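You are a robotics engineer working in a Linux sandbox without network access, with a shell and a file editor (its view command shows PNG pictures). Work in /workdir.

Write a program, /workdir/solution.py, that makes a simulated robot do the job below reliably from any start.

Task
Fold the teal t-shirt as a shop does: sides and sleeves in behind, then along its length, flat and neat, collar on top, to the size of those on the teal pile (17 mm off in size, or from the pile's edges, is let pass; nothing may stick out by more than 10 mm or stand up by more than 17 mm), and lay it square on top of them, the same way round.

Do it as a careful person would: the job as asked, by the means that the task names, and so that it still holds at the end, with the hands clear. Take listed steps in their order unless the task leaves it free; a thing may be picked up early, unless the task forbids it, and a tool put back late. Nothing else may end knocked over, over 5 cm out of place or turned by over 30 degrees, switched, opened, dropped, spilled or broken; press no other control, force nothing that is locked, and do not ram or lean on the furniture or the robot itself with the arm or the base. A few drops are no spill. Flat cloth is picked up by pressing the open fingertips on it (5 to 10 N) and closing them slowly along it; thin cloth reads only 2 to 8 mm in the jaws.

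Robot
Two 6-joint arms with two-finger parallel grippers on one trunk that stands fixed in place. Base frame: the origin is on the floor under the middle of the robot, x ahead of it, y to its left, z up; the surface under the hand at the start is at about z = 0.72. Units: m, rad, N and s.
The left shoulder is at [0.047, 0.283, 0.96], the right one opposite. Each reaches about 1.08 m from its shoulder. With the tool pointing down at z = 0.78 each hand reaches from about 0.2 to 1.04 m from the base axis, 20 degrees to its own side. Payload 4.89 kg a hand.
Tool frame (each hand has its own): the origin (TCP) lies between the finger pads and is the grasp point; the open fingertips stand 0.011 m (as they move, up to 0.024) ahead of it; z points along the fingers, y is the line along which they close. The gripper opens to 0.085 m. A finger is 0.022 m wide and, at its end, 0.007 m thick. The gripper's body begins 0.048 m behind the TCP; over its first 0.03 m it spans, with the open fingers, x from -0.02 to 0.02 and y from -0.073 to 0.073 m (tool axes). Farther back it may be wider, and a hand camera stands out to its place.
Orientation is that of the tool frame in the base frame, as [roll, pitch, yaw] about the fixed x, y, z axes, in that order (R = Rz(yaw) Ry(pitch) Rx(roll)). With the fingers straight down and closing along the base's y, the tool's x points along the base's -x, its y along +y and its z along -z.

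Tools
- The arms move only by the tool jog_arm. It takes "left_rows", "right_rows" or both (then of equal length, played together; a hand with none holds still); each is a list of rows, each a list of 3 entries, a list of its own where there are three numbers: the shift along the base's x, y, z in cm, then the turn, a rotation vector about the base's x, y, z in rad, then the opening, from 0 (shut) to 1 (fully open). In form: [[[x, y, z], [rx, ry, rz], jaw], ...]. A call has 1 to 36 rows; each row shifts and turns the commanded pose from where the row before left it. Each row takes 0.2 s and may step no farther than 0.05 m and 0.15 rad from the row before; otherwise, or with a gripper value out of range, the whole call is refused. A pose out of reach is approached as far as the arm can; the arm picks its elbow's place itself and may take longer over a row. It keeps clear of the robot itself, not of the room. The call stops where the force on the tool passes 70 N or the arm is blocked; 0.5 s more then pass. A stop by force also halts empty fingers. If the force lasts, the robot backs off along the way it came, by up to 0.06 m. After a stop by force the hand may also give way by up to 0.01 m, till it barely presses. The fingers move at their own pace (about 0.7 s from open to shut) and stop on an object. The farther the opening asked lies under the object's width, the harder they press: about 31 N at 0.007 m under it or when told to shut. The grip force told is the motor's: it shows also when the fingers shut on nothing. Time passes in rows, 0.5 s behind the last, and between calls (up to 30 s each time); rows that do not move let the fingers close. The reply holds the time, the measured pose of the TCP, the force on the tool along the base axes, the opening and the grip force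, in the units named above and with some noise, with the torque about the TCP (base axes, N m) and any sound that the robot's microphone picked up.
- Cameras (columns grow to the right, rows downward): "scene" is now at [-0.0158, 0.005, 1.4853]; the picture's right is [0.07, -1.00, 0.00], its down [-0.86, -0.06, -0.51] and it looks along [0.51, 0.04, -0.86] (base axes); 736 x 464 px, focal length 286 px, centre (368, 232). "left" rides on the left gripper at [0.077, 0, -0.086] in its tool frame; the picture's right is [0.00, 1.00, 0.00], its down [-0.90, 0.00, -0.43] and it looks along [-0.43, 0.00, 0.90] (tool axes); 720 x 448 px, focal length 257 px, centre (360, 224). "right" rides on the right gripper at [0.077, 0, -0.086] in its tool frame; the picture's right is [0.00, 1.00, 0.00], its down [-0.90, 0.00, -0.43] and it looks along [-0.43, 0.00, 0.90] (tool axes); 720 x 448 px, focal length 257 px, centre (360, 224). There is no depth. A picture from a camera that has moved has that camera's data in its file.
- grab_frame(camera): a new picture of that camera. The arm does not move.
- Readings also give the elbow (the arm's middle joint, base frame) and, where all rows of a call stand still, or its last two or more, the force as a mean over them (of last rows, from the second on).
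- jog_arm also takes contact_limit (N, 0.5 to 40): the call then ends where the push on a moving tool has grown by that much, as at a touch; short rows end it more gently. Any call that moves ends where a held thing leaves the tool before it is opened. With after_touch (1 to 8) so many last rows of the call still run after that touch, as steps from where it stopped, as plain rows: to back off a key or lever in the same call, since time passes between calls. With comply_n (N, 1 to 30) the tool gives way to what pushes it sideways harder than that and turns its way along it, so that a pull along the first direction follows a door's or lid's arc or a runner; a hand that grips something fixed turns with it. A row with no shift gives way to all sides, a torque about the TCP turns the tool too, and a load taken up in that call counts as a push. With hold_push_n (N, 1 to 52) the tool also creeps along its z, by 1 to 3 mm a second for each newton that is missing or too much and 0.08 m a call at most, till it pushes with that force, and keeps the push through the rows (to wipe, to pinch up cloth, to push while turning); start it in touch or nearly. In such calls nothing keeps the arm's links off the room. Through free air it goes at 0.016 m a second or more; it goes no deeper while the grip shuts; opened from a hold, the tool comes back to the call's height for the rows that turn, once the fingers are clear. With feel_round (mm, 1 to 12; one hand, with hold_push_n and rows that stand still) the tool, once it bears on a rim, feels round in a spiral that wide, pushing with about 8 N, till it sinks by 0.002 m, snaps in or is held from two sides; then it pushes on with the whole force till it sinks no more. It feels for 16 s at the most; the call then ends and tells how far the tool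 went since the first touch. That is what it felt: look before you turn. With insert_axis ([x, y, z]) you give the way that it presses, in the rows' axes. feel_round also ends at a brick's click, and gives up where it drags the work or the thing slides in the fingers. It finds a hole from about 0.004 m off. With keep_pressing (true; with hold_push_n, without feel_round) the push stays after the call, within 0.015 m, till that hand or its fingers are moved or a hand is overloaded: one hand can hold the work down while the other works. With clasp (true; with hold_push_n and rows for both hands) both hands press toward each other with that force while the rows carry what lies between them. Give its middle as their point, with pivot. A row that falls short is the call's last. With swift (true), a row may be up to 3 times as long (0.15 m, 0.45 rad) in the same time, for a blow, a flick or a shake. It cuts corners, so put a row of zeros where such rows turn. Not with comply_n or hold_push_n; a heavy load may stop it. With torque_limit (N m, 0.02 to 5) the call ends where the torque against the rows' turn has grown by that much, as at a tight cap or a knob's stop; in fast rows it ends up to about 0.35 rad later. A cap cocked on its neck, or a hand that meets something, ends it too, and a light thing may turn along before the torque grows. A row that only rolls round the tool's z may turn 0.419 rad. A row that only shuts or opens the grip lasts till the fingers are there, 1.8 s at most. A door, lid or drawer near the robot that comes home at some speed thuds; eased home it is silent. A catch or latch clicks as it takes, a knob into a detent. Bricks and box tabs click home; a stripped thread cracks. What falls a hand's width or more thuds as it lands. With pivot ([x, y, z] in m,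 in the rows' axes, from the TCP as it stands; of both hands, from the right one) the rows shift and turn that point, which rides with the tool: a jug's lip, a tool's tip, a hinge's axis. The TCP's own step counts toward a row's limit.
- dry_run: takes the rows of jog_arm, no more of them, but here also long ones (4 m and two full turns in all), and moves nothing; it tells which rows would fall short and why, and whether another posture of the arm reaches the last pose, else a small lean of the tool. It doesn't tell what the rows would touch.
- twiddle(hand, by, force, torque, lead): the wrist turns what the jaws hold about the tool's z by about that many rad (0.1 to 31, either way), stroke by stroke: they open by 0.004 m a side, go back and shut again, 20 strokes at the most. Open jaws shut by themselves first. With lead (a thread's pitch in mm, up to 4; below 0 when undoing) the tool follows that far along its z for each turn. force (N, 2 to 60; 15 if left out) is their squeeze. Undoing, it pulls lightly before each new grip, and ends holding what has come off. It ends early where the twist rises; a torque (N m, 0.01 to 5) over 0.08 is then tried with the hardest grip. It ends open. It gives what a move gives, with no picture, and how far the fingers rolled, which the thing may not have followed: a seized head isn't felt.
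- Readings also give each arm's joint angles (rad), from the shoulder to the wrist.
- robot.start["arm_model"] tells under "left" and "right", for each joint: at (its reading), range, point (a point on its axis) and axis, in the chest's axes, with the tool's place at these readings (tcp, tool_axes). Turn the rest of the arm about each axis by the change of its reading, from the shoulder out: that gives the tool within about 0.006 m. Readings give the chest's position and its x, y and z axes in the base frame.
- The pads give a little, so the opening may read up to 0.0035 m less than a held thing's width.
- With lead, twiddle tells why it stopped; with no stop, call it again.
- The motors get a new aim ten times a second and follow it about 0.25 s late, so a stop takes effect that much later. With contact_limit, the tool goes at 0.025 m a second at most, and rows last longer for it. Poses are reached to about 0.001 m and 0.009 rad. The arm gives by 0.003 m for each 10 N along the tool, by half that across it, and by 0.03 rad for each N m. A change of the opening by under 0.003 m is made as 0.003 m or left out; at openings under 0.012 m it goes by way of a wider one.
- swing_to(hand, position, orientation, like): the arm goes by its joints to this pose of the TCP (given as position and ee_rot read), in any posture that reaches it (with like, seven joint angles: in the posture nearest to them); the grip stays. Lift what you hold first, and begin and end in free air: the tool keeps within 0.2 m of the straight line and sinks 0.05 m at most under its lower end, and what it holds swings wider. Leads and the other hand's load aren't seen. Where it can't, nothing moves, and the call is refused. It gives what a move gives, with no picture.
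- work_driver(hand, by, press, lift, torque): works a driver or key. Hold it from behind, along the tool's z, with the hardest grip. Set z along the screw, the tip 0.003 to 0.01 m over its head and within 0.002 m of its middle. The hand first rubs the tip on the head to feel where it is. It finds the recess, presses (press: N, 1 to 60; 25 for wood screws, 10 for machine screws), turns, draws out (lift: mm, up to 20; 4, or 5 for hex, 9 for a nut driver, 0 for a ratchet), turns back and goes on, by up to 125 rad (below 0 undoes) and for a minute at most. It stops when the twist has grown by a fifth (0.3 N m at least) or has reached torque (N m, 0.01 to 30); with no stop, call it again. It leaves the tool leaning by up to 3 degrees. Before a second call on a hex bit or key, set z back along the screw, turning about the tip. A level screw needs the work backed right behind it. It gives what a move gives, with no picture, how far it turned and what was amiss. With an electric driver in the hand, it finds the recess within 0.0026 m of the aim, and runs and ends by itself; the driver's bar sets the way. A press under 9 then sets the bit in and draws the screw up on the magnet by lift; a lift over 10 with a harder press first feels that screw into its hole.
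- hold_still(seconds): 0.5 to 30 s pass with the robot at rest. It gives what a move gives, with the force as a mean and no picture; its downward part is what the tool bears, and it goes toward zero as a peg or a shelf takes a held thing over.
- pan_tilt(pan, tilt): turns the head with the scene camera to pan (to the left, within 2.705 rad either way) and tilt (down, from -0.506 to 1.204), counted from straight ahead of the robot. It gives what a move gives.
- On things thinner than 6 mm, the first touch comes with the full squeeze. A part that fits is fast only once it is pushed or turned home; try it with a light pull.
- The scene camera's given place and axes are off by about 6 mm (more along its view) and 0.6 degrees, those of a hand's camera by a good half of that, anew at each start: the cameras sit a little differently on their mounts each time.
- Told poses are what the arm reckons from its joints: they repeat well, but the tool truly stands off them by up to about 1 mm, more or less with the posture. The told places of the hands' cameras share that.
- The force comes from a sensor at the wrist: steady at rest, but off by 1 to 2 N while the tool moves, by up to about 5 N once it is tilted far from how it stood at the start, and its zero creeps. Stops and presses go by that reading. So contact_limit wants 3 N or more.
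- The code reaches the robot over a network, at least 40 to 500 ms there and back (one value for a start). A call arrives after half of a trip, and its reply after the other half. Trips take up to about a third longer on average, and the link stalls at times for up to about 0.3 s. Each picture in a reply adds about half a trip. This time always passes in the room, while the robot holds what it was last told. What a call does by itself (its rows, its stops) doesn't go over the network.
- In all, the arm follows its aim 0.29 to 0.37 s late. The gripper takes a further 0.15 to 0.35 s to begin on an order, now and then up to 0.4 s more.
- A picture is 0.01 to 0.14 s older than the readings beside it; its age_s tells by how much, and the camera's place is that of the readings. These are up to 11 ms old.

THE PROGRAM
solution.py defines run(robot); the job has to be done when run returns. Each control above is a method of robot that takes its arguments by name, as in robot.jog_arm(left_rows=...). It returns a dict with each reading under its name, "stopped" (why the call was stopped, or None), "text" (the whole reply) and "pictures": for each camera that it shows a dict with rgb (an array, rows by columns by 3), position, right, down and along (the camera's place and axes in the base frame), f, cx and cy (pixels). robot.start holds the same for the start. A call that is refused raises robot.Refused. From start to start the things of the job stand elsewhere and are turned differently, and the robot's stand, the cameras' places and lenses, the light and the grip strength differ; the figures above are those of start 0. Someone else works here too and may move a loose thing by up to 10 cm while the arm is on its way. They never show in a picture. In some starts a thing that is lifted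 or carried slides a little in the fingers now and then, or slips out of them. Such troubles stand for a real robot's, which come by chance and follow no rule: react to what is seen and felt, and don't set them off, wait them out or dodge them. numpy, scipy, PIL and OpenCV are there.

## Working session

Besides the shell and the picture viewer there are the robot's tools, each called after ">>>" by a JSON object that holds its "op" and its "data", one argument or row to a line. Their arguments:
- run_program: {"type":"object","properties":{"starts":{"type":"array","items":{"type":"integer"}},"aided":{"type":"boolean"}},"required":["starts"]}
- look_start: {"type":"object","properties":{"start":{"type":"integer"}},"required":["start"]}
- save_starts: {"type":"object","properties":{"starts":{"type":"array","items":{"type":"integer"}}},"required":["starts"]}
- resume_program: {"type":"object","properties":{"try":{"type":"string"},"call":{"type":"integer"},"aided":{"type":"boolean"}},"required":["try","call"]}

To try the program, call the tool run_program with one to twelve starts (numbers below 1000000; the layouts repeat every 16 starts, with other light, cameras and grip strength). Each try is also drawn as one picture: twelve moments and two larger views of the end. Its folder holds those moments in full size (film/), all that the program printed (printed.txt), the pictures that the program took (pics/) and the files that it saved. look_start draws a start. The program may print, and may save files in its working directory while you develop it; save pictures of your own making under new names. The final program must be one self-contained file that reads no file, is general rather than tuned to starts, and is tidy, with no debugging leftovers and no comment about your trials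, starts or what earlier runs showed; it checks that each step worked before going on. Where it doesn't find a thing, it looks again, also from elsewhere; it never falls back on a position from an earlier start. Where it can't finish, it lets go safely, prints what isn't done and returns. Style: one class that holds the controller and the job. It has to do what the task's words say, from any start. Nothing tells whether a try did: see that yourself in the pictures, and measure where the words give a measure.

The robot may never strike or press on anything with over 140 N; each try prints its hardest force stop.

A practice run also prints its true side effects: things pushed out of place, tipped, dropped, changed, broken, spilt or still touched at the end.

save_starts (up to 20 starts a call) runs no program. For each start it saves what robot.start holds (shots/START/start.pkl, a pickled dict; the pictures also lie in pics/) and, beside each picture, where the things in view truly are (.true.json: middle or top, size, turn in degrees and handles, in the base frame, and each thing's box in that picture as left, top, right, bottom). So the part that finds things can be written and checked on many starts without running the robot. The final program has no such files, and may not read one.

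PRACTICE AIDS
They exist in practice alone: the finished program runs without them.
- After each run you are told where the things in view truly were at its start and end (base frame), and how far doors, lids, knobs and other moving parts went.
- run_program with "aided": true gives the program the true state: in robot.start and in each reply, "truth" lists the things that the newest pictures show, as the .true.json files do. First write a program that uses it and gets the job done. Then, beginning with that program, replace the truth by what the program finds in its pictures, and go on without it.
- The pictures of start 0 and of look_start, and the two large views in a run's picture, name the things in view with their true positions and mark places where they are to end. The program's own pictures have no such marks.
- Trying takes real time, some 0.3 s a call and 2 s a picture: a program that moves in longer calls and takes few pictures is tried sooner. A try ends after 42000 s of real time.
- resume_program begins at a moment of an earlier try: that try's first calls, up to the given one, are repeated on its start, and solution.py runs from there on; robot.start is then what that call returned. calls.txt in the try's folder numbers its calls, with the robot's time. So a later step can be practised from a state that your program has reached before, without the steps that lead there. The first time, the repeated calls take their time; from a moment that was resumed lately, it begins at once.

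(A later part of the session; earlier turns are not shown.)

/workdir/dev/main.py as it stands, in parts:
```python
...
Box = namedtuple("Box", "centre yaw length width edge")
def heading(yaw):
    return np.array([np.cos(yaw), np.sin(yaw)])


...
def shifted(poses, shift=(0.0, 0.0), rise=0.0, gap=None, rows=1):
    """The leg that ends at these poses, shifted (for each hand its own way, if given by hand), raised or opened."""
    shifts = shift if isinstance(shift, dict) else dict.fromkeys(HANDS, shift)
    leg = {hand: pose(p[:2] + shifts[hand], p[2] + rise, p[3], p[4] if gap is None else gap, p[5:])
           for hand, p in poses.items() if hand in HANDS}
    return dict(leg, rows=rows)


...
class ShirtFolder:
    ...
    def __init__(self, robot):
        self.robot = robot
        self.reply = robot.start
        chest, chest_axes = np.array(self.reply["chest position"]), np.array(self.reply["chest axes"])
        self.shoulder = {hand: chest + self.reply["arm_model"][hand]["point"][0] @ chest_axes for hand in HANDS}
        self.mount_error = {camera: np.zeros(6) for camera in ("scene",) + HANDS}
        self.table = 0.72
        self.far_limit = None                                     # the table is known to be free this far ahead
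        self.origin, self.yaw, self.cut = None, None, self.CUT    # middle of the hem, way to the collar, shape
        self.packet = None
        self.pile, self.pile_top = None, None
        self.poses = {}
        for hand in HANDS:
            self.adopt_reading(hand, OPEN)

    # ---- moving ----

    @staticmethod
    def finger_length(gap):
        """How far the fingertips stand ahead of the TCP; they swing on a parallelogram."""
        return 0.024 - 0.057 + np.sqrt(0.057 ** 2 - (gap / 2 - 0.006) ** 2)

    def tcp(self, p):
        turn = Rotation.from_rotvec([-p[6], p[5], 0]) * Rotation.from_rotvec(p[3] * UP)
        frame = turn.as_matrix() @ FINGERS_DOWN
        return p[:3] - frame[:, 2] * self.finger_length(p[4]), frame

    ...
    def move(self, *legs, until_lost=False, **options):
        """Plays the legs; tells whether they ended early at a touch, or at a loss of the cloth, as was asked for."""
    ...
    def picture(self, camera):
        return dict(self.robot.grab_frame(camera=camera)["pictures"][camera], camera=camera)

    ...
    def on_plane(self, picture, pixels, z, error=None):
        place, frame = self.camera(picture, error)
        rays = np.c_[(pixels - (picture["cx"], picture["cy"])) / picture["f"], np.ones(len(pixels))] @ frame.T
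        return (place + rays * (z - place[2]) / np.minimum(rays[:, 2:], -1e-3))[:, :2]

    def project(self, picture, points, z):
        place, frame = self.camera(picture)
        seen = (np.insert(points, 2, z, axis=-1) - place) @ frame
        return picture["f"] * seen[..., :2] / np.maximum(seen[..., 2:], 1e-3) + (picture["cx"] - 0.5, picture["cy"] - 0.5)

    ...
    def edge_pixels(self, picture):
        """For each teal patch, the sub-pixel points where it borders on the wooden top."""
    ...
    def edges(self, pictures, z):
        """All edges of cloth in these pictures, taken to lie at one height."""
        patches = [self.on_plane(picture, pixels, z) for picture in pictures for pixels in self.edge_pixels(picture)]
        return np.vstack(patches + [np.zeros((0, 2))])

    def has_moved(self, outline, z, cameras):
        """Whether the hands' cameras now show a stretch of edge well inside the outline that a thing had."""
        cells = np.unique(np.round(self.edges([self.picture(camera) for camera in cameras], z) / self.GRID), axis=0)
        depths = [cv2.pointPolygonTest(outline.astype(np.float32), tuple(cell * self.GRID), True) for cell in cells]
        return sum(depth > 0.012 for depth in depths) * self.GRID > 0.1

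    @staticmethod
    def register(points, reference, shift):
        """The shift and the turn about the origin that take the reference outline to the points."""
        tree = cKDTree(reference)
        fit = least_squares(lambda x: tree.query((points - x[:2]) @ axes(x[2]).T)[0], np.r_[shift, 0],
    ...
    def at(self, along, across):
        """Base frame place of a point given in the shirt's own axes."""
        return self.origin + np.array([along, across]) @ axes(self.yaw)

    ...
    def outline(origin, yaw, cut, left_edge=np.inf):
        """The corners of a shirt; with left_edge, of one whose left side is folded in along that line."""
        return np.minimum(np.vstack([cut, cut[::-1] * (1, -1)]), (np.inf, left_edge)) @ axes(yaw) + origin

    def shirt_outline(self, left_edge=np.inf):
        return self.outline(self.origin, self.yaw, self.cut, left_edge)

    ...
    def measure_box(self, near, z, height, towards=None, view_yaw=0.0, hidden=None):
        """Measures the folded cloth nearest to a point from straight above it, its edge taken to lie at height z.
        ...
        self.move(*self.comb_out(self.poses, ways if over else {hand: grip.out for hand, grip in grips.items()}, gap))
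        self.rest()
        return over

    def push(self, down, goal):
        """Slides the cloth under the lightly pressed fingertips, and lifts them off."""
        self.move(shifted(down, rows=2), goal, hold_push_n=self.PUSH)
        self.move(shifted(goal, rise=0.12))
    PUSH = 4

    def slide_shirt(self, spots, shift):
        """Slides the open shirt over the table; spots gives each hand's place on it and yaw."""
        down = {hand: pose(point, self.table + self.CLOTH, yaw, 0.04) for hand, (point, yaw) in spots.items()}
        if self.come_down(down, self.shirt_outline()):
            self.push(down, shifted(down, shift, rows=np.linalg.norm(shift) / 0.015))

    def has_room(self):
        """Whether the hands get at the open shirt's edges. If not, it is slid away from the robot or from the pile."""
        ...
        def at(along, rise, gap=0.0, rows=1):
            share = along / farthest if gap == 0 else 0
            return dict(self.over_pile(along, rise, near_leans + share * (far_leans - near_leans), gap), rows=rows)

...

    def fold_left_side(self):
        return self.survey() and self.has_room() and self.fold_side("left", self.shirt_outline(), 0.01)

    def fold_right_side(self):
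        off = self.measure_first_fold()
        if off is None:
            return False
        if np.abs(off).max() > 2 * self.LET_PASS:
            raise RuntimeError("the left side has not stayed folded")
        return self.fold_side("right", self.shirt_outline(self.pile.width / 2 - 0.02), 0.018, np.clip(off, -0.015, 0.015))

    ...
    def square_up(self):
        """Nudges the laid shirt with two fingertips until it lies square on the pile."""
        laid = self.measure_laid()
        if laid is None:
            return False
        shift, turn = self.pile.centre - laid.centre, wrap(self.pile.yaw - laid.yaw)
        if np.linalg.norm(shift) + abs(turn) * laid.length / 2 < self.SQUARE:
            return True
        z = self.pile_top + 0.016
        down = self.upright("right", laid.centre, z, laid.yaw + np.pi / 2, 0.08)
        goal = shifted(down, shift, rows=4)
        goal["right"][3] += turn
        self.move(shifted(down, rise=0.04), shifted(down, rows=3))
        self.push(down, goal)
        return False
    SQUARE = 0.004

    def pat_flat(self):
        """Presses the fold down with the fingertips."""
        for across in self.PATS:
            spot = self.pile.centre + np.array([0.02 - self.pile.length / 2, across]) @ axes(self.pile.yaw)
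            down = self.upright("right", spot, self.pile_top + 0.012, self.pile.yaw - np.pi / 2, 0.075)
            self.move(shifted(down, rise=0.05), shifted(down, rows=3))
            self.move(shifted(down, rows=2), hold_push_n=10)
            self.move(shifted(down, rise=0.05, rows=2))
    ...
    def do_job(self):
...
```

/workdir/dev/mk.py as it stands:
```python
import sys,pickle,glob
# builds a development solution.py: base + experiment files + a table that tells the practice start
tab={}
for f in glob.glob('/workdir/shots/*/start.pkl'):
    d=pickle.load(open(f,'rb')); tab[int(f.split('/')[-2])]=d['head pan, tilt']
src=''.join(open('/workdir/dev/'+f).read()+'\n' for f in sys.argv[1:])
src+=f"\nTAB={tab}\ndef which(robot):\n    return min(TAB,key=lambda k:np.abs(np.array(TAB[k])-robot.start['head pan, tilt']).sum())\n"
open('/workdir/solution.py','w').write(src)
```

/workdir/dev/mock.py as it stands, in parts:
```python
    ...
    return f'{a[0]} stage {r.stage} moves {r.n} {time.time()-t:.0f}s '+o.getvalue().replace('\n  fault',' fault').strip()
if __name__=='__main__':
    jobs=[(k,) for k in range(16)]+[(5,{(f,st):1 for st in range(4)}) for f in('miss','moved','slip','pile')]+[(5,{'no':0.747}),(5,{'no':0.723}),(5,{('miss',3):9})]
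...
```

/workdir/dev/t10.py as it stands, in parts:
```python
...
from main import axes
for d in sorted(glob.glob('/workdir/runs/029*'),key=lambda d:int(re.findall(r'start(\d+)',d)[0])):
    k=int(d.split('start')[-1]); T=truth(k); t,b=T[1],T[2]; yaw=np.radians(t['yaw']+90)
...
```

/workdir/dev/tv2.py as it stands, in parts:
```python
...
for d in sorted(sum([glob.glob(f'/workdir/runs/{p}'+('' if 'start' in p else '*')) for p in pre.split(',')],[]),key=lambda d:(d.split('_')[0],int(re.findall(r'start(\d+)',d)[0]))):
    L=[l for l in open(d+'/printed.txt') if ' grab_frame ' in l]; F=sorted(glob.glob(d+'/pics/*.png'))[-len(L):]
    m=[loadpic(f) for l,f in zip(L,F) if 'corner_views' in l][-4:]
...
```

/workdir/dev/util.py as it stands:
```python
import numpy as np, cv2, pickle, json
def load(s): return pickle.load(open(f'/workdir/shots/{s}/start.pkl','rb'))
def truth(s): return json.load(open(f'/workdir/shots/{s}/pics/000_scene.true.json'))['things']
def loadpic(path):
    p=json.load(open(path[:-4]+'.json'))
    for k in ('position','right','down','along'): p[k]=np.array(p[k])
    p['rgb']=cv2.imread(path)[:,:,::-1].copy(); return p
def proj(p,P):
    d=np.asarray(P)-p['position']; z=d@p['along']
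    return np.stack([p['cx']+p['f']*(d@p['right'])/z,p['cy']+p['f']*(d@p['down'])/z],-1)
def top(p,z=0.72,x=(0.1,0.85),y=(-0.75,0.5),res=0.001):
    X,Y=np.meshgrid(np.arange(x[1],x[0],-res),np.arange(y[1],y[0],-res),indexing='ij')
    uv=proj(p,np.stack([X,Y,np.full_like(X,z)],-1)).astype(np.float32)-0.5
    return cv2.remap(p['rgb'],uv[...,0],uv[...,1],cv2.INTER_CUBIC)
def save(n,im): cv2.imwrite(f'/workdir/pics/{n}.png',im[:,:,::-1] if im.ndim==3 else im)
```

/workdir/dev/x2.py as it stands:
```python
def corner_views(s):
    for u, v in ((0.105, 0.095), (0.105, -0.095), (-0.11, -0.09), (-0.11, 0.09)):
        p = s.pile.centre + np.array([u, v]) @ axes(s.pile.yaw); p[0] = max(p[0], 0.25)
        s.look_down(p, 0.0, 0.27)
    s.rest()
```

>>> {"op": "run_program", "data": {
  "starts": [0,1,2,3,6,7,8,9,10,11,13,15],
  "aided": true
}}

```text
start 0: the program ran to its end; ended at 174 s after 92 calls; force stops 0; side effects: none; picture: runs/030_start0/film.png
truly, at the start (base frame, m): teal t-shirt middle [0.498, -0.064, 0.722], its own corners (two of the hem, then the upper outer ends) [[0.261, -0.223, 0.722], [0.273, 0.11, 0.722], [0.622, 0.184, 0.723], [0.604, -0.32, 0.723]], the middle of its top edge [0.701, -0.071, 0.722], 100% lying open; folded teal t-shirt middle [0.375, -0.444, 0.751], turned -118.0 degrees; folded teal t-shirt middle [0.368, -0.446, 0.73], turned -121.0 degrees
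truly, at the end (base frame, m): teal t-shirt middle [0.494, -0.064, 0.727], its own corners (two of the hem, then the upper outer ends) [[0.267, -0.071, 0.738], [0.269, -0.039, 0.738], [0.606, -0.125, 0.734], [0.61, -0.018, 0.735]], the middle of its top edge [0.696, -0.073, 0.722], 50% lying open; folded teal t-shirt middle [0.375, -0.444, 0.751], turned -118.0 degrees; folded teal t-shirt middle [0.368, -0.446, 0.73], turned -121.0 degrees

start 1: the program ran to its end; ended at 211 s after 114 calls; force stops 0; side effects: none; picture: runs/030_start1/film.png
truly, at the start (base frame, m): teal t-shirt middle [0.454, 0.044, 0.722], its own corners (two of the hem, then the upper outer ends) [[0.225, -0.126, 0.722], [0.22, 0.206, 0.722], [0.564, 0.298, 0.723], [0.573, -0.206, 0.723]], the middle of its top edge [0.657, 0.048, 0.722], 100% lying open; folded teal t-shirt middle [0.43, -0.378, 0.751], turned -118.0 degrees; folded teal t-shirt middle [0.423, -0.38, 0.73], turned -120.0 degrees
truly, at the end (base frame, m): teal t-shirt middle [0.472, 0.043, 0.727], its own corners (two of the hem, then the upper outer ends) [[0.246, 0.024, 0.738], [0.245, 0.052, 0.737], [0.586, -0.007, 0.736], [0.585, 0.101, 0.736]], the middle of its top edge [0.673, 0.048, 0.722], 50% lying open; folded teal t-shirt middle [0.43, -0.378, 0.751], turned -118.0 degrees; folded teal t-shirt middle [0.423, -0.38, 0.73], turned -120.0 degrees

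start 2: the program ran to its end; ended at 282 s after 139 calls; force stops 0; side effects: none; picture: runs/030_start2/film.png
truly, at the start (base frame, m): teal t-shirt middle [0.482, 0.011, 0.722], its own corners (two of the hem, then the upper outer ends) [[0.275, -0.186, 0.722], [0.23, 0.144, 0.722], [0.562, 0.276, 0.723], [0.63, -0.224, 0.723]], the middle of its top edge [0.683, 0.038, 0.722], 100% lying open; folded teal t-shirt middle [0.337, -0.272, 0.751], turned -88.0 degrees; folded teal t-shirt middle [0.336, -0.28, 0.73], turned -91.0 degrees
truly, at the end (base frame, m): teal t-shirt middle [0.323, -0.273, 0.773], its own corners (two of the hem, then the upper outer ends) [[0.423, -0.232, 0.77], [0.42, -0.313, 0.767], [0.36, -0.219, 0.776], [0.37, -0.326, 0.777]], the middle of its top edge [0.439, -0.274, 0.763], 27% lying open; folded teal t-shirt middle [0.337, -0.272, 0.751], turned -88.0 degrees; folded teal t-shirt middle [0.336, -0.28, 0.73], turned -91.0 degrees

start 3: the program ran to its end; ended at 169 s after 94 calls; force stops 0; side effects: none; picture: runs/030_start3/film.png
truly, at the start (base frame, m): teal t-shirt middle [0.504, 0.003, 0.722], its own corners (two of the hem, then the upper outer ends) [[0.255, -0.136, 0.722], [0.293, 0.195, 0.722], [0.647, 0.241, 0.723], [0.589, -0.261, 0.723]], the middle of its top edge [0.706, -0.02, 0.722], 100% lying open; folded teal t-shirt middle [0.527, -0.438, 0.751], turned -114.0 degrees; folded teal t-shirt middle [0.521, -0.44, 0.73], turned -117.0 degrees
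truly, at the end (base frame, m): teal t-shirt middle [0.499, 0.002, 0.727], its own corners (two of the hem, then the upper outer ends) [[0.27, 0.007, 0.739], [0.276, 0.045, 0.735], [0.607, -0.068, 0.731], [0.62, 0.043, 0.736]], the middle of its top edge [0.699, -0.021, 0.722], 51% lying open; folded teal t-shirt middle [0.527, -0.438, 0.751], turned -114.0 degrees; folded teal t-shirt middle [0.521, -0.44, 0.73], turned -117.0 degrees

start 6: the program ran to its end; ended at 230 s after 117 calls; force stops 0; side effects: none; picture: runs/030_start6/film.png
truly, at the start (base frame, m): teal t-shirt middle [0.472, 0.02, 0.722], its own corners (two of the hem, then the upper outer ends) [[0.217, -0.107, 0.722], [0.27, 0.222, 0.722], [0.626, 0.25, 0.723], [0.545, -0.248, 0.723]], the middle of its top edge [0.672, -0.013, 0.722], 100% lying open; folded teal t-shirt middle [0.394, -0.455, 0.751], turned -86.0 degrees; folded teal t-shirt middle [0.396, -0.461, 0.73], turned -88.0 degrees
truly, at the end (base frame, m): teal t-shirt middle [0.479, 0.016, 0.727], its own corners (two of the hem, then the upper outer ends) [[0.255, 0.038, 0.738], [0.258, 0.067, 0.738], [0.583, -0.056, 0.733], [0.6, 0.038, 0.732]], the middle of its top edge [0.678, -0.016, 0.722], 52% lying open; folded teal t-shirt middle [0.394, -0.455, 0.751], turned -86.0 degrees; folded teal t-shirt middle [0.396, -0.461, 0.73], turned -88.0 degrees

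start 7: the program ran to its end; ended at 312 s after 147 calls; force stops 0; side effects: none; picture: runs/030_start7/film.png
truly, at the start (base frame, m): teal t-shirt middle [0.477, 0.01, 0.722], its own corners (two of the hem, then the upper outer ends) [[0.238, -0.146, 0.722], [0.254, 0.187, 0.722], [0.604, 0.256, 0.723], [0.58, -0.248, 0.723]], the middle of its top edge [0.68, 0.0, 0.722], 100% lying open; folded teal t-shirt middle [0.462, -0.446, 0.751], turned -97.0 degrees; folded teal t-shirt middle [0.46, -0.46, 0.73], turned -99.0 degrees
truly, at the end (base frame, m): teal t-shirt middle [0.483, 0.007, 0.732], its own corners (two of the hem, then the upper outer ends) [[0.382, 0.037, 0.725], [0.376, -0.014, 0.724], [0.462, 0.061, 0.726], [0.452, -0.051, 0.729]], the middle of its top edge [0.371, 0.005, 0.722], 27% lying open; folded teal t-shirt middle [0.462, -0.446, 0.751], turned -97.0 degrees; folded teal t-shirt middle [0.46, -0.46, 0.73], turned -99.0 degrees

start 8: the program ran to its end; ended at 411 s after 199 calls; force stops 0; side effects: none; picture: runs/030_start8/film.png
truly, at the start (base frame, m): teal t-shirt middle [0.483, 0.018, 0.722], its own corners (two of the hem, then the upper outer ends) [[0.225, -0.104, 0.722], [0.286, 0.224, 0.722], [0.642, 0.245, 0.723], [0.55, -0.251, 0.723]], the middle of its top edge [0.682, -0.019, 0.722], 100% lying open; folded teal t-shirt middle [0.419, -0.368, 0.751], turned -95.0 degrees; folded teal t-shirt middle [0.417, -0.381, 0.73], turned -98.0 degrees
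truly, at the end (base frame, m): teal t-shirt middle [0.446, 0.028, 0.731], its own corners (two of the hem, then the upper outer ends) [[0.339, 0.074, 0.722], [0.337, -0.014, 0.722], [0.399, 0.061, 0.726], [0.394, 0.005, 0.73]], the middle of its top edge [0.354, 0.033, 0.722], 27% lying open; folded teal t-shirt middle [0.419, -0.368, 0.751], turned -95.0 degrees; folded teal t-shirt middle [0.417, -0.381, 0.73], turned -98.0 degrees

start 9: the program ran to its end; ended at 248 s after 137 calls; force stops 0; side effects: none; picture: runs/030_start9/film.png
truly, at the start (base frame, m): teal t-shirt middle [0.434, -0.13, 0.722], its own corners (two of the hem, then the upper outer ends) [[0.24, -0.339, 0.722], [0.174, -0.012, 0.722], [0.497, 0.14, 0.723], [0.596, -0.354, 0.723]], the middle of its top edge [0.633, -0.09, 0.722], 100% lying open; folded teal t-shirt middle [0.36, -0.528, 0.751], turned -62.0 degrees; folded teal t-shirt middle [0.363, -0.539, 0.73], turned -65.0 degrees
truly, at the end (base frame, m): teal t-shirt middle [0.478, -0.079, 0.727], its own corners (two of the hem, then the upper outer ends) [[0.259, -0.147, 0.738], [0.254, -0.109, 0.737], [0.604, -0.109, 0.726], [0.582, -0.013, 0.735]], the middle of its top edge [0.676, -0.04, 0.722], 51% lying open; folded teal t-shirt middle [0.36, -0.528, 0.751], turned -62.0 degrees; folded teal t-shirt middle [0.363, -0.539, 0.73], turned -65.0 degrees

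start 10: the program ran to its end; ended at 217 s after 116 calls; force stops 0; side effects: none; picture: runs/030_start10/film.png
truly, at the start (base frame, m): teal t-shirt middle [0.502, -0.118, 0.722], its own corners (two of the hem, then the upper outer ends) [[0.235, -0.218, 0.722], [0.322, 0.104, 0.722], [0.679, 0.096, 0.723], [0.547, -0.391, 0.723]], the middle of its top edge [0.698, -0.171, 0.722], 100% lying open; folded teal t-shirt middle [0.427, -0.501, 0.751], turned -97.0 degrees; folded teal t-shirt middle [0.425, -0.516, 0.73], turned -100.0 degrees
truly, at the end (base frame, m): teal t-shirt middle [0.506, -0.089, 0.727], its own corners (two of the hem, then the upper outer ends) [[0.285, -0.044, 0.737], [0.293, -0.015, 0.738], [0.6, -0.16, 0.737], [0.629, -0.061, 0.744]], the middle of its top edge [0.699, -0.144, 0.722], 51% lying open; folded teal t-shirt middle [0.427, -0.501, 0.751], turned -97.0 degrees; folded teal t-shirt middle [0.425, -0.516, 0.73], turned -100.0 degrees

start 11: the program ran to its end; ended at 387 s after 183 calls; force stops 0; side effects: none; picture: runs/030_start11/film.png
truly, at the start (base frame, m): teal t-shirt middle [0.514, 0.096, 0.722], its own corners (two of the hem, then the upper outer ends) [[0.287, -0.077, 0.722], [0.278, 0.256, 0.722], [0.622, 0.351, 0.723], [0.636, -0.153, 0.723]], the middle of its top edge [0.717, 0.102, 0.722], 100% lying open; folded teal t-shirt middle [0.469, -0.328, 0.751], turned -92.0 degrees; folded teal t-shirt middle [0.467, -0.338, 0.73], turned -94.0 degrees
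truly, at the end (base frame, m): teal t-shirt middle [0.472, 0.049, 0.741], its own corners (two of the hem, then the upper outer ends) [[0.368, 0.049, 0.736], [0.365, 0.007, 0.722], [0.424, 0.108, 0.736], [0.433, 0.043, 0.729]], the middle of its top edge [0.379, 0.092, 0.722], 19% lying open; folded teal t-shirt middle [0.469, -0.328, 0.751], turned -92.0 degrees; folded teal t-shirt middle [0.467, -0.338, 0.73], turned -94.0 degrees

start 13: the program ran to its end; ended at 216 s after 114 calls; force stops 0; side effects: none; picture: runs/030_start13/film.png
truly, at the start (base frame, m): teal t-shirt middle [0.436, 0.13, 0.722], its own corners (two of the hem, then the upper outer ends) [[0.215, -0.05, 0.722], [0.195, 0.283, 0.722], [0.536, 0.389, 0.723], [0.566, -0.115, 0.723]], the middle of its top edge [0.639, 0.142, 0.722], 100% lying open; folded teal t-shirt middle [0.404, -0.307, 0.751], turned -111.0 degrees; folded teal t-shirt middle [0.399, -0.311, 0.73], turned -114.0 degrees
truly, at the end (base frame, m): teal t-shirt middle [0.474, 0.133, 0.727], its own corners (two of the hem, then the upper outer ends) [[0.25, 0.111, 0.737], [0.245, 0.146, 0.737], [0.588, 0.082, 0.733], [0.591, 0.195, 0.733]], the middle of its top edge [0.674, 0.143, 0.722], 52% lying open; folded teal t-shirt middle [0.404, -0.307, 0.751], turned -111.0 degrees; folded teal t-shirt middle [0.399, -0.311, 0.73], turned -114.0 degrees

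start 15: the program ran to its end; ended at 382 s after 173 calls; force stops 0; side effects: none; picture: runs/030_start15/film.png
truly, at the start (base frame, m): teal t-shirt middle [0.446, -0.1, 0.722], its own corners (two of the hem, then the upper outer ends) [[0.171, -0.177, 0.722], [0.286, 0.136, 0.722], [0.64, 0.097, 0.723], [0.466, -0.376, 0.723]], the middle of its top edge [0.636, -0.17, 0.722], 100% lying open; folded teal t-shirt middle [0.466, -0.547, 0.751], turned -113.0 degrees; folded teal t-shirt middle [0.46, -0.549, 0.73], turned -116.0 degrees
truly, at the end (base frame, m): teal t-shirt middle [0.467, -0.546, 0.773], its own corners (two of the hem, then the upper outer ends) [[0.578, -0.533, 0.767], [0.533, -0.633, 0.772], [0.513, -0.535, 0.776], [0.502, -0.602, 0.773]], the middle of its top edge [0.569, -0.584, 0.763], 29% lying open; folded teal t-shirt middle [0.466, -0.547, 0.751], turned -113.0 degrees; folded teal t-shirt middle [0.46, -0.549, 0.73], turned -116.0 degrees
```

```bash
cd /workdir; for d in runs/030_start*; do echo "$d $(grep -E '^M has_moved' $d/printed.txt | awk '{printf "%s%s ", substr($3,1,1), substr($4,1,1)}' | sed 's/cn/c?/g') $(grep -E 'Reason|Error|lies folded' $d/printed.txt | sed 's/.*Reason//' | cut -c1-120)"; done; grep -E '^M has_moved' runs/030_start0/printed.txt | head -3
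cat > dev/t11.py <<'E'
# shows what has_moved saw
import sys,glob,re,pickle
from util import *
import main
def pics(run):
    d='/workdir/runs/'+run; L=[l for l in open(d+'/printed.txt') if ' grab_frame ' in l]; F=sorted(glob.glob(d+'/pics/*.png'))[-len(L):]
    return [(l.split()[2],f) for l,f in zip(L,F)]
def lp(f): return dict(loadpic(f),camera=f[:-4].split('_')[-1])
def folder(run,tag):
    class R: start=load(0)
    s=main.ShirtFolder(R); st=pickle.load(open(f'/workdir/runs/{run}/state_{tag}.pkl','rb')); s.__dict__.update(st); s.pile=main.Box(*s.pile); s.packet=s.packet and main.Box(*s.packet); return s
if __name__=='__main__':
  ims=[]
  for run,key,tag in (('030_start0','fold_length/pinch','strip'),('030_start8','lay_on_pile/has_moved','spun'),('030_start7','lay_on_pile/pinch','spun')):
    P=pics(run); s=folder(run,tag); i=[j for j,(w,f) in enumerate(P) if key in w][0]
    if tag=='strip':
        s.look_down=lambda *a:lp(P[i-1][1]); ref=s.measure_box(s.at(0.225,0),s.table+0.005,0.3,s.yaw).edge; z=s.table+0.008
    elif 'pinch' in key: ref=s.packet.edge; z=s.table+0.008
    else: ref=s.pile.edge; z=s.pile_top-0.015
    for w,f in P[i:i+2]:
        p=lp(f); im=p['rgb'].copy(); cv2.polylines(im,[np.rint(s.project(p,ref,z)).astype(np.int32)],True,(255,255,0),1)
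        for px in s.edge_pixels(p):
            for a,q in zip(px,s.on_plane(p,px,z)):
                dd=cv2.pointPolygonTest(ref.astype(np.float32),tuple(q),True); cv2.circle(im,tuple(a.astype(int).tolist()),1,(255,0,0) if dd>0.012 else (0,0,255),-1)
        ims.append(cv2.resize(im,None,fx=0.75,fy=0.75,interpolation=cv2.INTER_AREA))
  save('m',np.vstack([np.hstack(ims[i:i+2]) for i in range(0,len(ims),2)]))
E
cd dev; python3 t11.py
```

```text
runs/030_start0 cF cF cT cT cT cT cT cT  : it did not work in 6 tries.
runs/030_start1 cF cF cF cT cT cT cT cT cT  : it did not work in 6 tries.
runs/030_start10 cF cF cF cT cT cT cT cT cT  : it did not work in 6 tries.
runs/030_start11 cF cF cT cT cT cT cT cF cF cF lT cT cT cF lT cT cF  : a move ended early: out of reach.
runs/030_start13 cF cF cF cT cT cT cT cT cT  : it did not work in 6 tries.
runs/030_start15 cF cF cF cF cF cF lT cF lF  : its far, left, near and right edges lie [ 8. 15. -5. 10.] mm beyond the pile's.
runs/030_start2 cF cF cF cF cF cF lF  The shirt lies folded on the pile.
runs/030_start3 cF cF cT cT cT cT cT cT  : it did not work in 6 tries.
runs/030_start6 cF cF cF cT cT cT cT cT cT  : it did not work in 6 tries.
runs/030_start7 cF cF cT cT cF cF cT cT cT cT cT cT  : it did not work in 6 tries.
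runs/030_start8 cF cF cF cF cF cF lT cF lT cF lT cT cF lT cF lT  : it did not work in 6 tries.
runs/030_start9 cF cF cF cF cT cT cT cT cT cT  : it did not work in 6 tries.
M has_moved come_down False
M has_moved come_down False
M has_moved come_down True
```

View /workdir/pics/m.png

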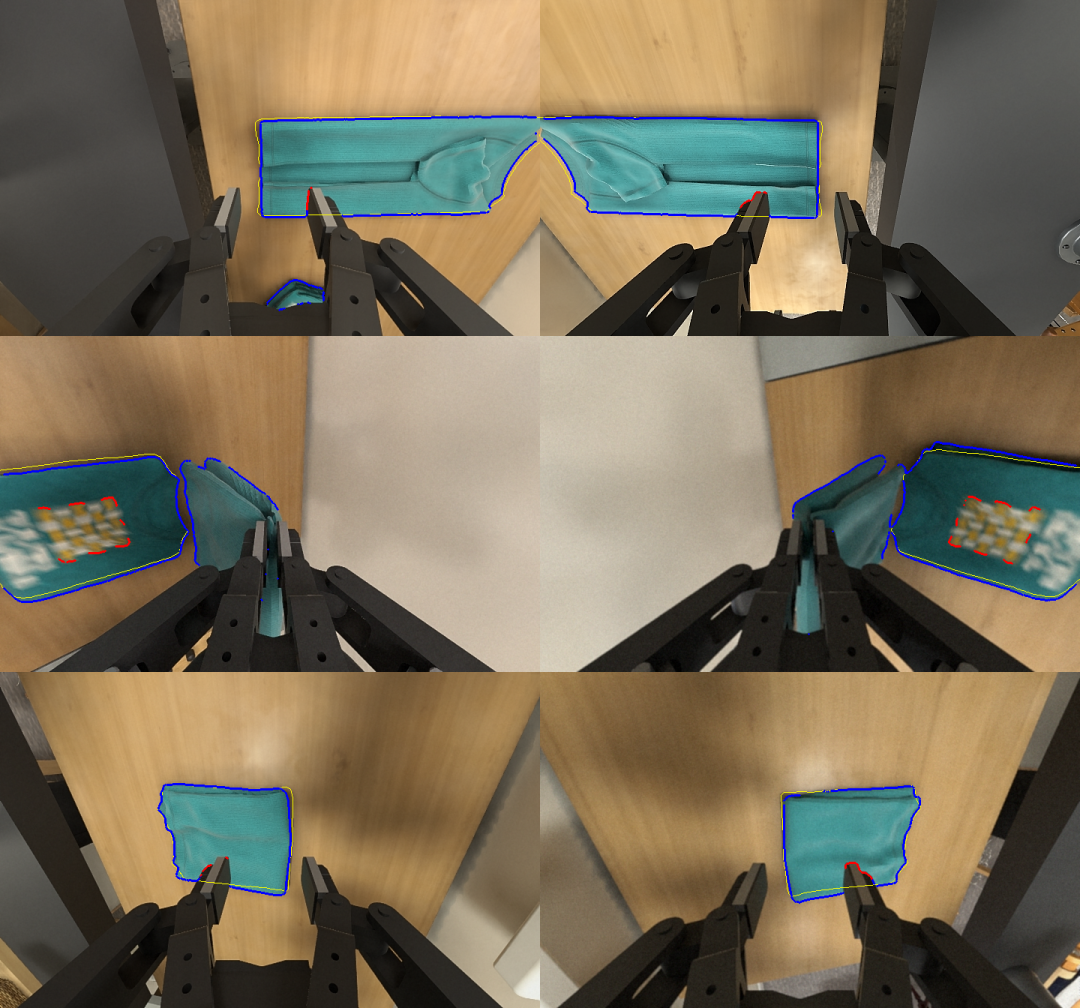

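```bash
cd /workdir/dev; python3 - <<'E'
s=open('main.py').read()
a=s.index('    def has_moved'); b=s.index('    @staticmethod\n    def register')
s=s[:a]+'''    def has_moved(self, outline, z, cameras):
        """Whether the outline that a thing had fits the edges that are seen now clearly better if it is shifted."""
        seen = cKDTree(self.edges([self.picture(camera) for camera in cameras], z))
        lengths = np.r_[0, np.cumsum(np.linalg.norm(np.diff(outline, axis=0), axis=1))]
        points = np.column_stack([np.interp(np.linspace(0, lengths[-1], 100), lengths, values) for values in outline.T])
        shifts = np.mgrid[-0.108:0.11:0.006, -0.108:0.11:0.006].reshape(2, -1).T
        fits = np.exp(-(seen.query(points + shifts[:, None], distance_upper_bound=0.03)[0] / 0.01) ** 2).mean(1)
        return fits.max() > fits[np.linalg.norm(shifts, axis=1) < 0.01].max() + 0.08

'''+s[b:]
open('main.py','w').write(s)
E
cat > t12.py <<'E'
from t11 import *
import inspect,textwrap
src=textwrap.dedent(inspect.getsource(main.ShirtFolder.has_moved)).replace('return fits.max() > fits[np.linalg.norm(shifts, axis=1) < 0.01].max() + 0.08','return fits.max()-fits[np.linalg.norm(shifts, axis=1) < 0.01].max(),fits.max(),shifts[fits.argmax()]')
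exec(src,main.__dict__); H=main.has_moved
rng=np.random.default_rng(0)
for d in sorted(glob.glob('/workdir/runs/'+sys.argv[1]+'*')):
    run=d.split('/')[-1]; P=pics(run); s=folder(run,'survey'); out=[]; seen={}
    for i,(w,f) in enumerate(P):
        if 'has_moved' not in w or 'has_moved' in P[i-1][0] and P[i-1][0]==w or 'slide' in w: continue
        seen[w]=seen.get(w,0)+1
        if seen[w]>1: continue
        z=s.table+0.008; last=[g for v,g in P[:i] if 'measure_box' in v][-1]; s.look_down=lambda *a:lp(last)
        c=lp(last); near=(c['position']+c['along']*0.1)[:2]
        if 'left_side' in w: ref=s.shirt_outline()
        elif 'right_side' in w:
            t=folder(run,'strip'); t.origin=t.origin+0.005*main.heading(t.yaw+np.pi/2); ref=t.shirt_outline(s.pile.width/2)
        elif 'come_down' in w: ref=s.measure_box(near,z,0.3,s.yaw).edge
        else: ref=s.pile.edge; z=s.pile_top-0.015
        F={lp(g)['camera']:g for v,g in P[i:i+2] if v==w}; s.picture=lambda c:lp(F[c])
        g,m,sh=H(s,ref,z,F); mv=[min(H(s,ref+r*main.heading(a),z,F)[0] for a in s.yaw+np.arange(4)*np.pi/2) for r in (0.025,0.09)]
        out.append('%s %.2f/%.2f %.0f (%.2f %.2f)'%(w.split('/')[0][5:8],g,m,1e3*np.linalg.norm(sh),*mv))
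    print(run[9:],' | '.join(out))
E
python3 t12.py 030; cd ..; for k in 2 15; do sed -n '/KEEP laid/,$p' runs/030_start$k/printed.txt | grep -v corner_views | grep -v KEEP| sed -E "s/'own_corners.*//; s/ t=[0-9.None]* real=[0-9]*//" | uniq | cut -c1-200; done; grep -B3 '!!' runs/030_start11/printed.txt | cut -c1-500
```

```text
0 lef 0.00/0.63 0 (0.31 0.40) | rig 0.00/0.74 0 (0.32 0.41) | len 0.00/0.95 0 (0.20 0.26)
1 lef 0.00/0.65 0 (0.30 0.39) | rig 0.00/0.78 0 (0.33 0.42) | len 0.00/0.95 0 (0.22 0.34)
10 lef 0.00/0.60 6 (0.28 0.39) | rig 0.00/0.71 0 (0.29 0.44) | len 0.00/0.95 0 (0.21 0.32)
11 lef 0.00/0.65 0 (0.29 0.37) | rig 0.00/0.73 0 (0.32 0.42) | len 0.00/0.94 0 (0.22 0.32) | rou 0.00/0.89 6 (0.39 0.61) | n_p 0.00/0.96 0 (0.35 0.58) | n_p 0.00/0.79 6 (0.15 0.37)
13 lef 0.00/0.64 6 (0.28 0.40) | rig 0.00/0.80 0 (0.32 0.46) | len 0.00/0.96 0 (0.23 0.37)
15 lef 0.00/0.63 6 (0.28 0.40) | rig 0.00/0.74 0 (0.28 0.41) | len 0.00/0.97 0 (0.23 0.35) | rou 0.00/0.93 6 (0.38 0.62) | n_p 0.00/0.94 0 (0.34 0.81) | n_p 0.00/0.48 6 (0.09 0.14)
2 lef 0.00/0.62 0 (0.30 0.41) | rig 0.00/0.74 0 (0.32 0.40) | len 0.00/0.96 0 (0.21 0.32) | rou 0.00/0.90 6 (0.41 0.56) | n_p 0.00/0.97 0 (0.39 0.67) | n_p 0.00/0.95 6 (0.31 0.59)
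3 lef 0.00/0.66 0 (0.31 0.38) | rig 0.00/0.77 0 (0.30 0.44) | len 0.00/0.95 0 (0.24 0.33)
6 lef 0.00/0.63 0 (0.30 0.39) | rig 0.00/0.74 0 (0.31 0.39) | len 0.00/0.94 0 (0.18 0.32)
7 lef 0.00/0.64 0 (0.31 0.38) | rig 0.00/0.73 0 (0.32 0.41) | len 0.00/0.97 0 (0.23 0.36) | rou 0.00/0.92 0 (0.44 0.60) | n_p 0.00/0.94 0 (0.37 0.57)
8 lef 0.00/0.63 0 (0.29 0.40) | rig 0.00/0.73 0 (0.31 0.44) | len 0.00/0.95 0 (0.18 0.34) | rou 0.00/0.90 6 (0.39 0.56) | n_p 0.00/0.97 0 (0.35 0.67) | n_p 0.00/0.82 6 (0.16 0.34)
9 lef 0.00/0.63 0 (0.30 0.37) | rig 0.00/0.77 0 (0.31 0.44) | len 0.00/0.94 0 (0.20 0.27)
   TRUE {'centre': [0.326, -0.272, 0.773], 'corners': [[0.439, -0.36, 0.771], [0.43, -0.179, 0.765], [0.224, -0.193, 0.78], [0.229, -0.356, 0.781]], 'top_z': 0.791, 
#115 jog_arm square/square_up/measure_laid/measure_box  | l [0.4802, 0.3601, 1.0121] F[0.3, -0.7, -0.2] g0.0851 0.1 | r [0.3824, -0.2734, 0.9617] F[-0.6, -0.8, 0.1] g0.0851 0.1
#116 grab_frame square/square_up/measure_laid/measure_box 
   TRUE {'centre': [0.326, -0.272, 0.773], 'corners': [[0.439, -0.36, 0.771], [0.43, -0.179, 0.765], [0.224, -0.193, 0.78], [0.229, -0.356, 0.781]], 'top_z': 0.791, 
   PILE [([0.337, -0.272, 0.751], -88.0), ([0.336, -0.28, 0.73], -91.0)]
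M measure_box measure_laid (array([ 0.336 , -0.2734]), np.float64(0.0425), np.float64(0.2331), np.float64(0.1882))
#117 jog_arm square/square_up  | r [0.3367, -0.2741, 0.7884] F[0.0, -0.1, 0.4] g0.0792 0.5
#118 jog_arm square/square_up/push  | r [0.336, -0.2738, 0.7854] F[0.8, -0.2, 1.8] g0.0795 0.6
#119 jog_arm square/square_up/push  | r [0.3347, -0.2742, 0.9083] F[0.0, 0.2, -0.4] g0.0792 0.1
M square_up square False
#120 jog_arm square/square_up/measure_laid/measure_box  | l [0.4798, 0.3599, 1.0103] F[-0.4, -0.5, 0.2] g0.0851 0.0 | r [0.3827, -0.2742, 0.9606] F[-0.9, -0.5, -0.1] g0.0851 0.1
#121 grab_frame square/square_up/measure_laid/measure_box 
   TRUE {'centre': [0.326, -0.272, 0.773], 'corners': [[0.439, -0.359, 0.771], [0.431, -0.179, 0.766], [0.224, -0.193, 0.78], [0.23, -0.356, 0.782]], 'top_z': 0.791, 
   PILE [([0.337, -0.272, 0.751], -88.0), ([0.336, -0.28, 0.73], -91.0)]
M measure_box measure_laid (array([ 0.3364, -0.273 ]), np.float64(0.0418), np.float64(0.2338), np.float64(0.1879))
M square_up square True
#122 jog_arm pat_flat  | r [0.2496, -0.3119, 0.7872] F[2.9, -0.6, 6.1] g0.0775 3.4
#123 jog_arm pat_flat  | r [0.2481, -0.3116, 0.7845] F[1.5, -0.7, 4.6] g0.0775 2.1
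#124 jog_arm pat_flat  | r [0.2456, -0.3125, 0.8366] F[-0.8, -0.8, -0.3] g0.0752 0.0
#125 jog_arm pat_flat  | r [0.2442, -0.2419, 0.7893] F[2.1, -0.3, 7.5] g0.0769 3.1
#126 jog_arm pat_flat  | r [0.2439, -0.2413, 0.7886] F[2.6, -1.2, 7.4] g0.0769 4.1
#127 jog_arm pat_flat  | r [0.2412, -0.2422, 0.8365] F[-0.6, -0.8, -0.4] g0.0752 0.0
#128 jog_arm check/measure_laid/measure_box  | l [0.48, 0.3599, 1.0121] F[-0.2, -0.4, -0.5] g0.0851 0.0 | r [0.3803, -0.2749, 0.961] F[-1.2, -0.7, 0.2] g0.0835 0.1
#129 grab_frame check/measure_laid/measure_box 
   TRUE {'centre': [0.323, -0.273, 0.773], 'corners': [[0.433, -0.363, 0.777], [0.425, -0.176, 0.773], [0.223, -0.193, 0.78], [0.225, -0.356, 0.78]], 'top_z': 0.793, 
   PILE [([0.337, -0.272, 0.751], -88.0), ([0.336, -0.28, 0.73], -91.0)]
M measure_box measure_laid (array([ 0.3338, -0.2748]), np.float64(0.0197), np.float64(0.2342), np.float64(0.1878))
#130 jog_arm check/rest  | l [0.4802, 0.3601, 1.0112] F[0.3, 0.3, -0.1] g0.0851 0.2 | r [0.4805, -0.3599, 1.0117] F[-0.4, 0.4, -0.1] g0.0835 0.2
The shirt lies folded on the pile.
   TRUE {'centre': [0.323, -0.273, 0.773], 'corners': [[0.433, -0.363, 0.777], [0.425, -0.176, 0.773], [0.223, -0.193, 0.78], [0.225, -0.356, 0.78]], 'top_z': 0.793, 
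                                                                                                                                                                                                        
   TRUE {'centre': [0.468, -0.546, 0.774], 'corners': [[0.596, -0.484, 0.772], [0.403, -0.432, 0.772], [0.342, -0.583, 0.775], [0.52, -0.677, 0.773]], 'top_z': 0.794, 
#137 jog_arm square/square_up/measure_laid/measure_box  | l [0.4803, 0.3595, 1.0115] F[0.6, 0.4, -0.5] g0.0853 0.1 | r [0.5118, -0.5481, 0.9607] F[-1.6, 1.0, -1.1] g0.0853 0.1
#138 grab_frame square/square_up/measure_laid/measure_box 
   TRUE {'centre': [0.468, -0.546, 0.774], 'corners': [[0.596, -0.484, 0.772], [0.403, -0.432, 0.772], [0.342, -0.583, 0.775], [0.52, -0.677, 0.773]], 'top_z': 0.794, 
   PILE [([0.466, -0.547, 0.751], -113.0), ([0.46, -0.549, 0.73], -116.0)]
M measure_box measure_laid (array([ 0.4717, -0.5491]), np.float64(-0.373), np.float64(0.228), np.float64(0.1983))
#139 jog_arm square/square_up  | r [0.4724, -0.5491, 0.7897] F[-1.0, 0.4, 0.5] g0.0803 0.3
#140 jog_arm square/square_up/push  | r [0.4646, -0.5479, 0.7842] F[0.3, 0.1, 1.3] g0.0803 0.6
#141 jog_arm square/square_up/push  | r [0.4632, -0.5471, 0.9091] F[-1.1, 0.3, -0.5] g0.0803 0.0
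M square_up square False
#142 jog_arm square/square_up/measure_laid/measure_box  | l [0.4802, 0.3597, 1.0115] F[0.7, 0.7, -0.5] g0.0853 0.1 | r [0.512, -0.5469, 0.961] F[-1.6, 0.3, -0.7] g0.0832 0.1
#143 grab_frame square/square_up/measure_laid/measure_box 
   TRUE {'centre': [0.468, -0.546, 0.773], 'corners': [[0.595, -0.488, 0.776], [0.403, -0.431, 0.772], [0.342, -0.583, 0.774], [0.523, -0.678, 0.785]], 'top_z': 0.796, 
   PILE [([0.466, -0.547, 0.751], -113.0), ([0.46, -0.549, 0.73], -116.0)]
M measure_box measure_laid (array([ 0.4723, -0.5494]), np.float64(-0.3695), np.float64(0.2298), np.float64(0.1972))
#144 jog_arm square/square_up  | r [0.4721, -0.5494, 0.7892] F[-1.1, 0.3, 0.3] g0.0803 0.1
#145 jog_arm square/square_up/push  | r [0.4646, -0.5476, 0.7841] F[0.3, -0.8, 0.8] g0.0803 0.7
#146 jog_arm square/square_up/push  | r [0.4635, -0.5472, 0.9098] F[-1.4, -0.2, -0.1] g0.0803 0.2
M square_up square False
#147 jog_arm square/square_up/measure_laid/measure_box  | l [0.48, 0.3599, 1.0116] F[0.3, 0.7, -0.6] g0.0853 0.0 | r [0.5116, -0.5472, 0.9606] F[-1.3, 0.1, -1.0] g0.0832 0.0
#148 grab_frame square/square_up/measure_laid/measure_box 
   TRUE {'centre': [0.468, -0.546, 0.773], 'corners': [[0.595, -0.488, 0.776], [0.403, -0.431, 0.771], [0.342, -0.583, 0.774], [0.523, -0.677, 0.787]], 'top_z': 0.797, 
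   PILE [([0.466, -0.547, 0.751], -113.0), ([0.46, -0.549, 0.73], -116.0)]
M measure_box measure_laid (array([ 0.4717, -0.549 ]), np.float64(-0.3687), np.float64(0.2295), np.float64(0.1973))
#149 jog_arm square/square_up  | r [0.4714, -0.5492, 0.7899] F[-0.7, 0.0, 0.0] g0.0803 0.0
#150 jog_arm square/square_up/push  | r [0.4643, -0.5475, 0.784] F[-0.2, -0.5, 1.8] g0.0803 0.8
#151 jog_arm square/square_up/push  | r [0.4634, -0.5476, 0.9099] F[-1.1, -0.1, 0.1] g0.0803 0.0
M square_up square False
#152 jog_arm square/measure_laid/measure_box  | l [0.48, 0.3599, 1.0115] F[0.4, 0.5, -0.6] g0.0853 0.1 | r [0.5112, -0.548, 0.9608] F[-2.2, 0.9, -1.3] g0.0845 0.1
#153 grab_frame square/measure_laid/measure_box 
   TRUE {'centre': [0.467, -0.546, 0.773], 'corners': [[0.592, -0.484, 0.771], [0.403, -0.431, 0.771], [0.341, -0.583, 0.773], [0.522, -0.676, 0.789]], 'top_z': 0.797, 
   PILE [([0.466, -0.547, 0.751], -113.0), ([0.46, -0.549, 0.73], -116.0)]
M measure_box measure_laid (array([ 0.4713, -0.549 ]), np.float64(-0.3701), np.float64(0.2289), np.float64(0.1968))
#154 jog_arm pat_flat  | r [0.3653, -0.5431, 0.7874] F[-1.4, 0.3, 0.4] g0.0757 0.3
#155 jog_arm pat_flat  | r [0.3648, -0.5435, 0.7833] F[-0.4, 0.0, 4.9] g0.0759 1.6
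#156 jog_arm pat_flat  | r [0.3645, -0.542, 0.8371] F[-0.6, 0.2, -0.2] g0.0757 0.0
#157 jog_arm pat_flat  | r [0.3926, -0.478, 0.7873] F[-0.6, 0.3, 1.2] g0.0757 0.7
#158 jog_arm pat_flat  | r [0.3923, -0.4777, 0.7842] F[0.3, 0.1, 3.5] g0.0759 1.4
#159 jog_arm pat_flat  | r [0.3919, -0.4784, 0.8377] F[-0.9, -0.2, -0.5] g0.0757 0.0
#160 jog_arm check/measure_laid/measure_box  | l [0.48, 0.3599, 1.0115] F[0.5, 0.1, -0.8] g0.0853 0.1 | r [0.512, -0.5474, 0.9608] F[-2.2, 1.0, -0.5] g0.0853 0.0
#161 grab_frame check/measure_laid/measure_box 
   TRUE {'centre': [0.467, -0.546, 0.773], 'corners': [[0.592, -0.484, 0.77], [0.402, -0.431, 0.771], [0.341, -0.583, 0.773], [0.521, -0.677, 0.787]], 'top_z': 0.797, 
   PILE [([0.466, -0.547, 0.751], -113.0), ([0.46, -0.549, 0.73], -116.0)]
M measure_box measure_laid (array([ 0.471 , -0.5491]), np.float64(-0.3737), np.float64(0.2294), np.float64(0.1969))
#162 jog_arm check/rest  | l [0.4799, 0.3598, 1.0116] F[0.1, 0.8, -0.8] g0.0853 0.0 | r [0.4794, -0.3604, 1.0113] F[-0.4, -0.2, 0.0] g0.0853 0.1
#163 jog_arm let_go  | l [0.4795, 0.3596, 1.1233] F[0.6, 0.4, -0.9] g0.0395 0.0 | r [0.4792, -0.3599, 1.1225] F[-0.7, -0.1, -0.1] g0.0395 0.0
#164 jog_arm let_go/rest  | l [0.4798, 0.3598, 1.012] F[0.5, 1.3, -0.4] g0.0848 0.1 | r [0.4796, -0.36, 1.0108] F[-0.4, 0.4, 0.4] g0.0853 0.0
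Not done: matching the pile's edges. Reason: its far, left, near and right edges lie [ 8. 15. -5. 10.] mm beyond the pile's.
   TRUE {'centre': [0.467, -0.546, 0.773], 'corners': [[0.592, -0.484, 0.77], [0.402, -0.431, 0.771], [0.341, -0.583, 0.773], [0.521, -0.677, 0.787]], 'top_z': 0.797, 
                                                                                                                                                                                                        
#170 jog_arm lay_on_pile/pinch/come_down t=360.1 real=2126  | l [0.4023, 0.1863, 0.7486] F[0.1, -1.0, 0.1] g0.0493 0.7 | r [0.541, 0.1825, 0.7487] F[-0.4, 0.2, 1.3] g0.0508 0.4
#171 jog_arm lay_on_pile/pinch t=362.9 real=2173  | l [0.4018, 0.1643, 0.7499] F[1.0, 1.5, 6.6] g0.0065 19.2 | r [0.5404, 0.1605, 0.7506] F[-0.6, 2.5, 6.8] g0.0065 4.4
M pinch lay_on_pile True
#172 jog_arm lay_on_pile t=365.3 real=2209  | l [0.3972, 0.0529, 0.8942] F[0.9, 0.8, -1.1] g0.0065 19.1 | r [0.536, 0.0348, 0.9072] F[-1.0, 0.3, -0.4] g0.0035 23.2 !!t: 365.3 left_position: [0.3972, 0.0529, 0.8942] left_ee_rot: [-3.14, -0.009, 3.11] left_contact_force: [0.9, 0.8, -1.1] left_moment: [-0.17, 0.05, 0.02] left_finger_gap: 0.0065 left_grip_force: 19.1 left_joint angles: [0.553, 0.173, 0.0, 2.063, 2.231, 1.566, 0.522] left_elbow: [0.1179, 0.376, 1.379
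```

```bash
cd /workdir/dev; python3 - <<'E'
s=open('main.py').read()
s=s.replace("self.shirt_outline(self.pile.width / 2 - 0.02), 0.018","self.shirt_outline(self.pile.width / 2), 0.018")
s=s.replace("self.move(shifted(down, rows=2), goal, hold_push_n=self.PUSH)","self.move(shifted(down, rows=self.SETTLE), goal, hold_push_n=self.PUSH)").replace("    PUSH = 4\n","    PUSH, SETTLE = 4, 2\n")
s=s.replace("z = self.pile_top + 0.016\n","z = self.pile_top + 0.01\n").replace("laid.centre, z, laid.yaw + np.pi / 2, 0.08)","laid.centre + self.NUDGE_AT * heading(laid.yaw), z, laid.yaw + self.NUDGE_YAW, 0.08)").replace("    SQUARE = 0.004\n","    SQUARE, NUDGE_AT, NUDGE_YAW = 0.004, 0.0, np.pi / 2\n")
open('main.py','w').write(s)
E
cat > e12.py <<'E'
def experiment(robot, k):
    s = ShirtFolder(robot)
    P = {0: dict(PUSH=4), 1: dict(PUSH=2.5), 2: dict(PUSH=6), 3: dict(PUSH=4, NUDGE_AT=0.04), 6: dict(PUSH=6, NUDGE_AT=0.04), 7: dict(PUSH=9), 8: dict(PUSH=4, NUDGE_YAW=0), 9: dict(PUSH=4, NUDGE_AT=0.02),
         10: dict(PUSH=6, NUDGE_YAW=0), 11: dict(PUSH=2.5, NUDGE_YAW=0, NUDGE_AT=0.02), 13: dict(PUSH=4, NUDGE_AT=-0.03), 15: dict(PUSH=6, NUDGE_AT=-0.03)}.get(k, {})
    print('PAR', P)
    sq = s.square_up
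    def square():
        corner_views(s)
        s.__dict__.update(P); s.SETTLE = 8
        pile = s.pile; s.pile = pile._replace(centre=pile.centre + (0.008, 0.008), yaw=pile.yaw + 0.04); sq(); s.pile = pile
        sq(); return True
    s.square_up = square; s.PATS = ()
    s.do_job()
    corner_views(s)
E
cd ..; python3 dev/mk.py main.py trace.py x2.py e12.py; python3 -c "import solution"
```

```text
(no output)
```

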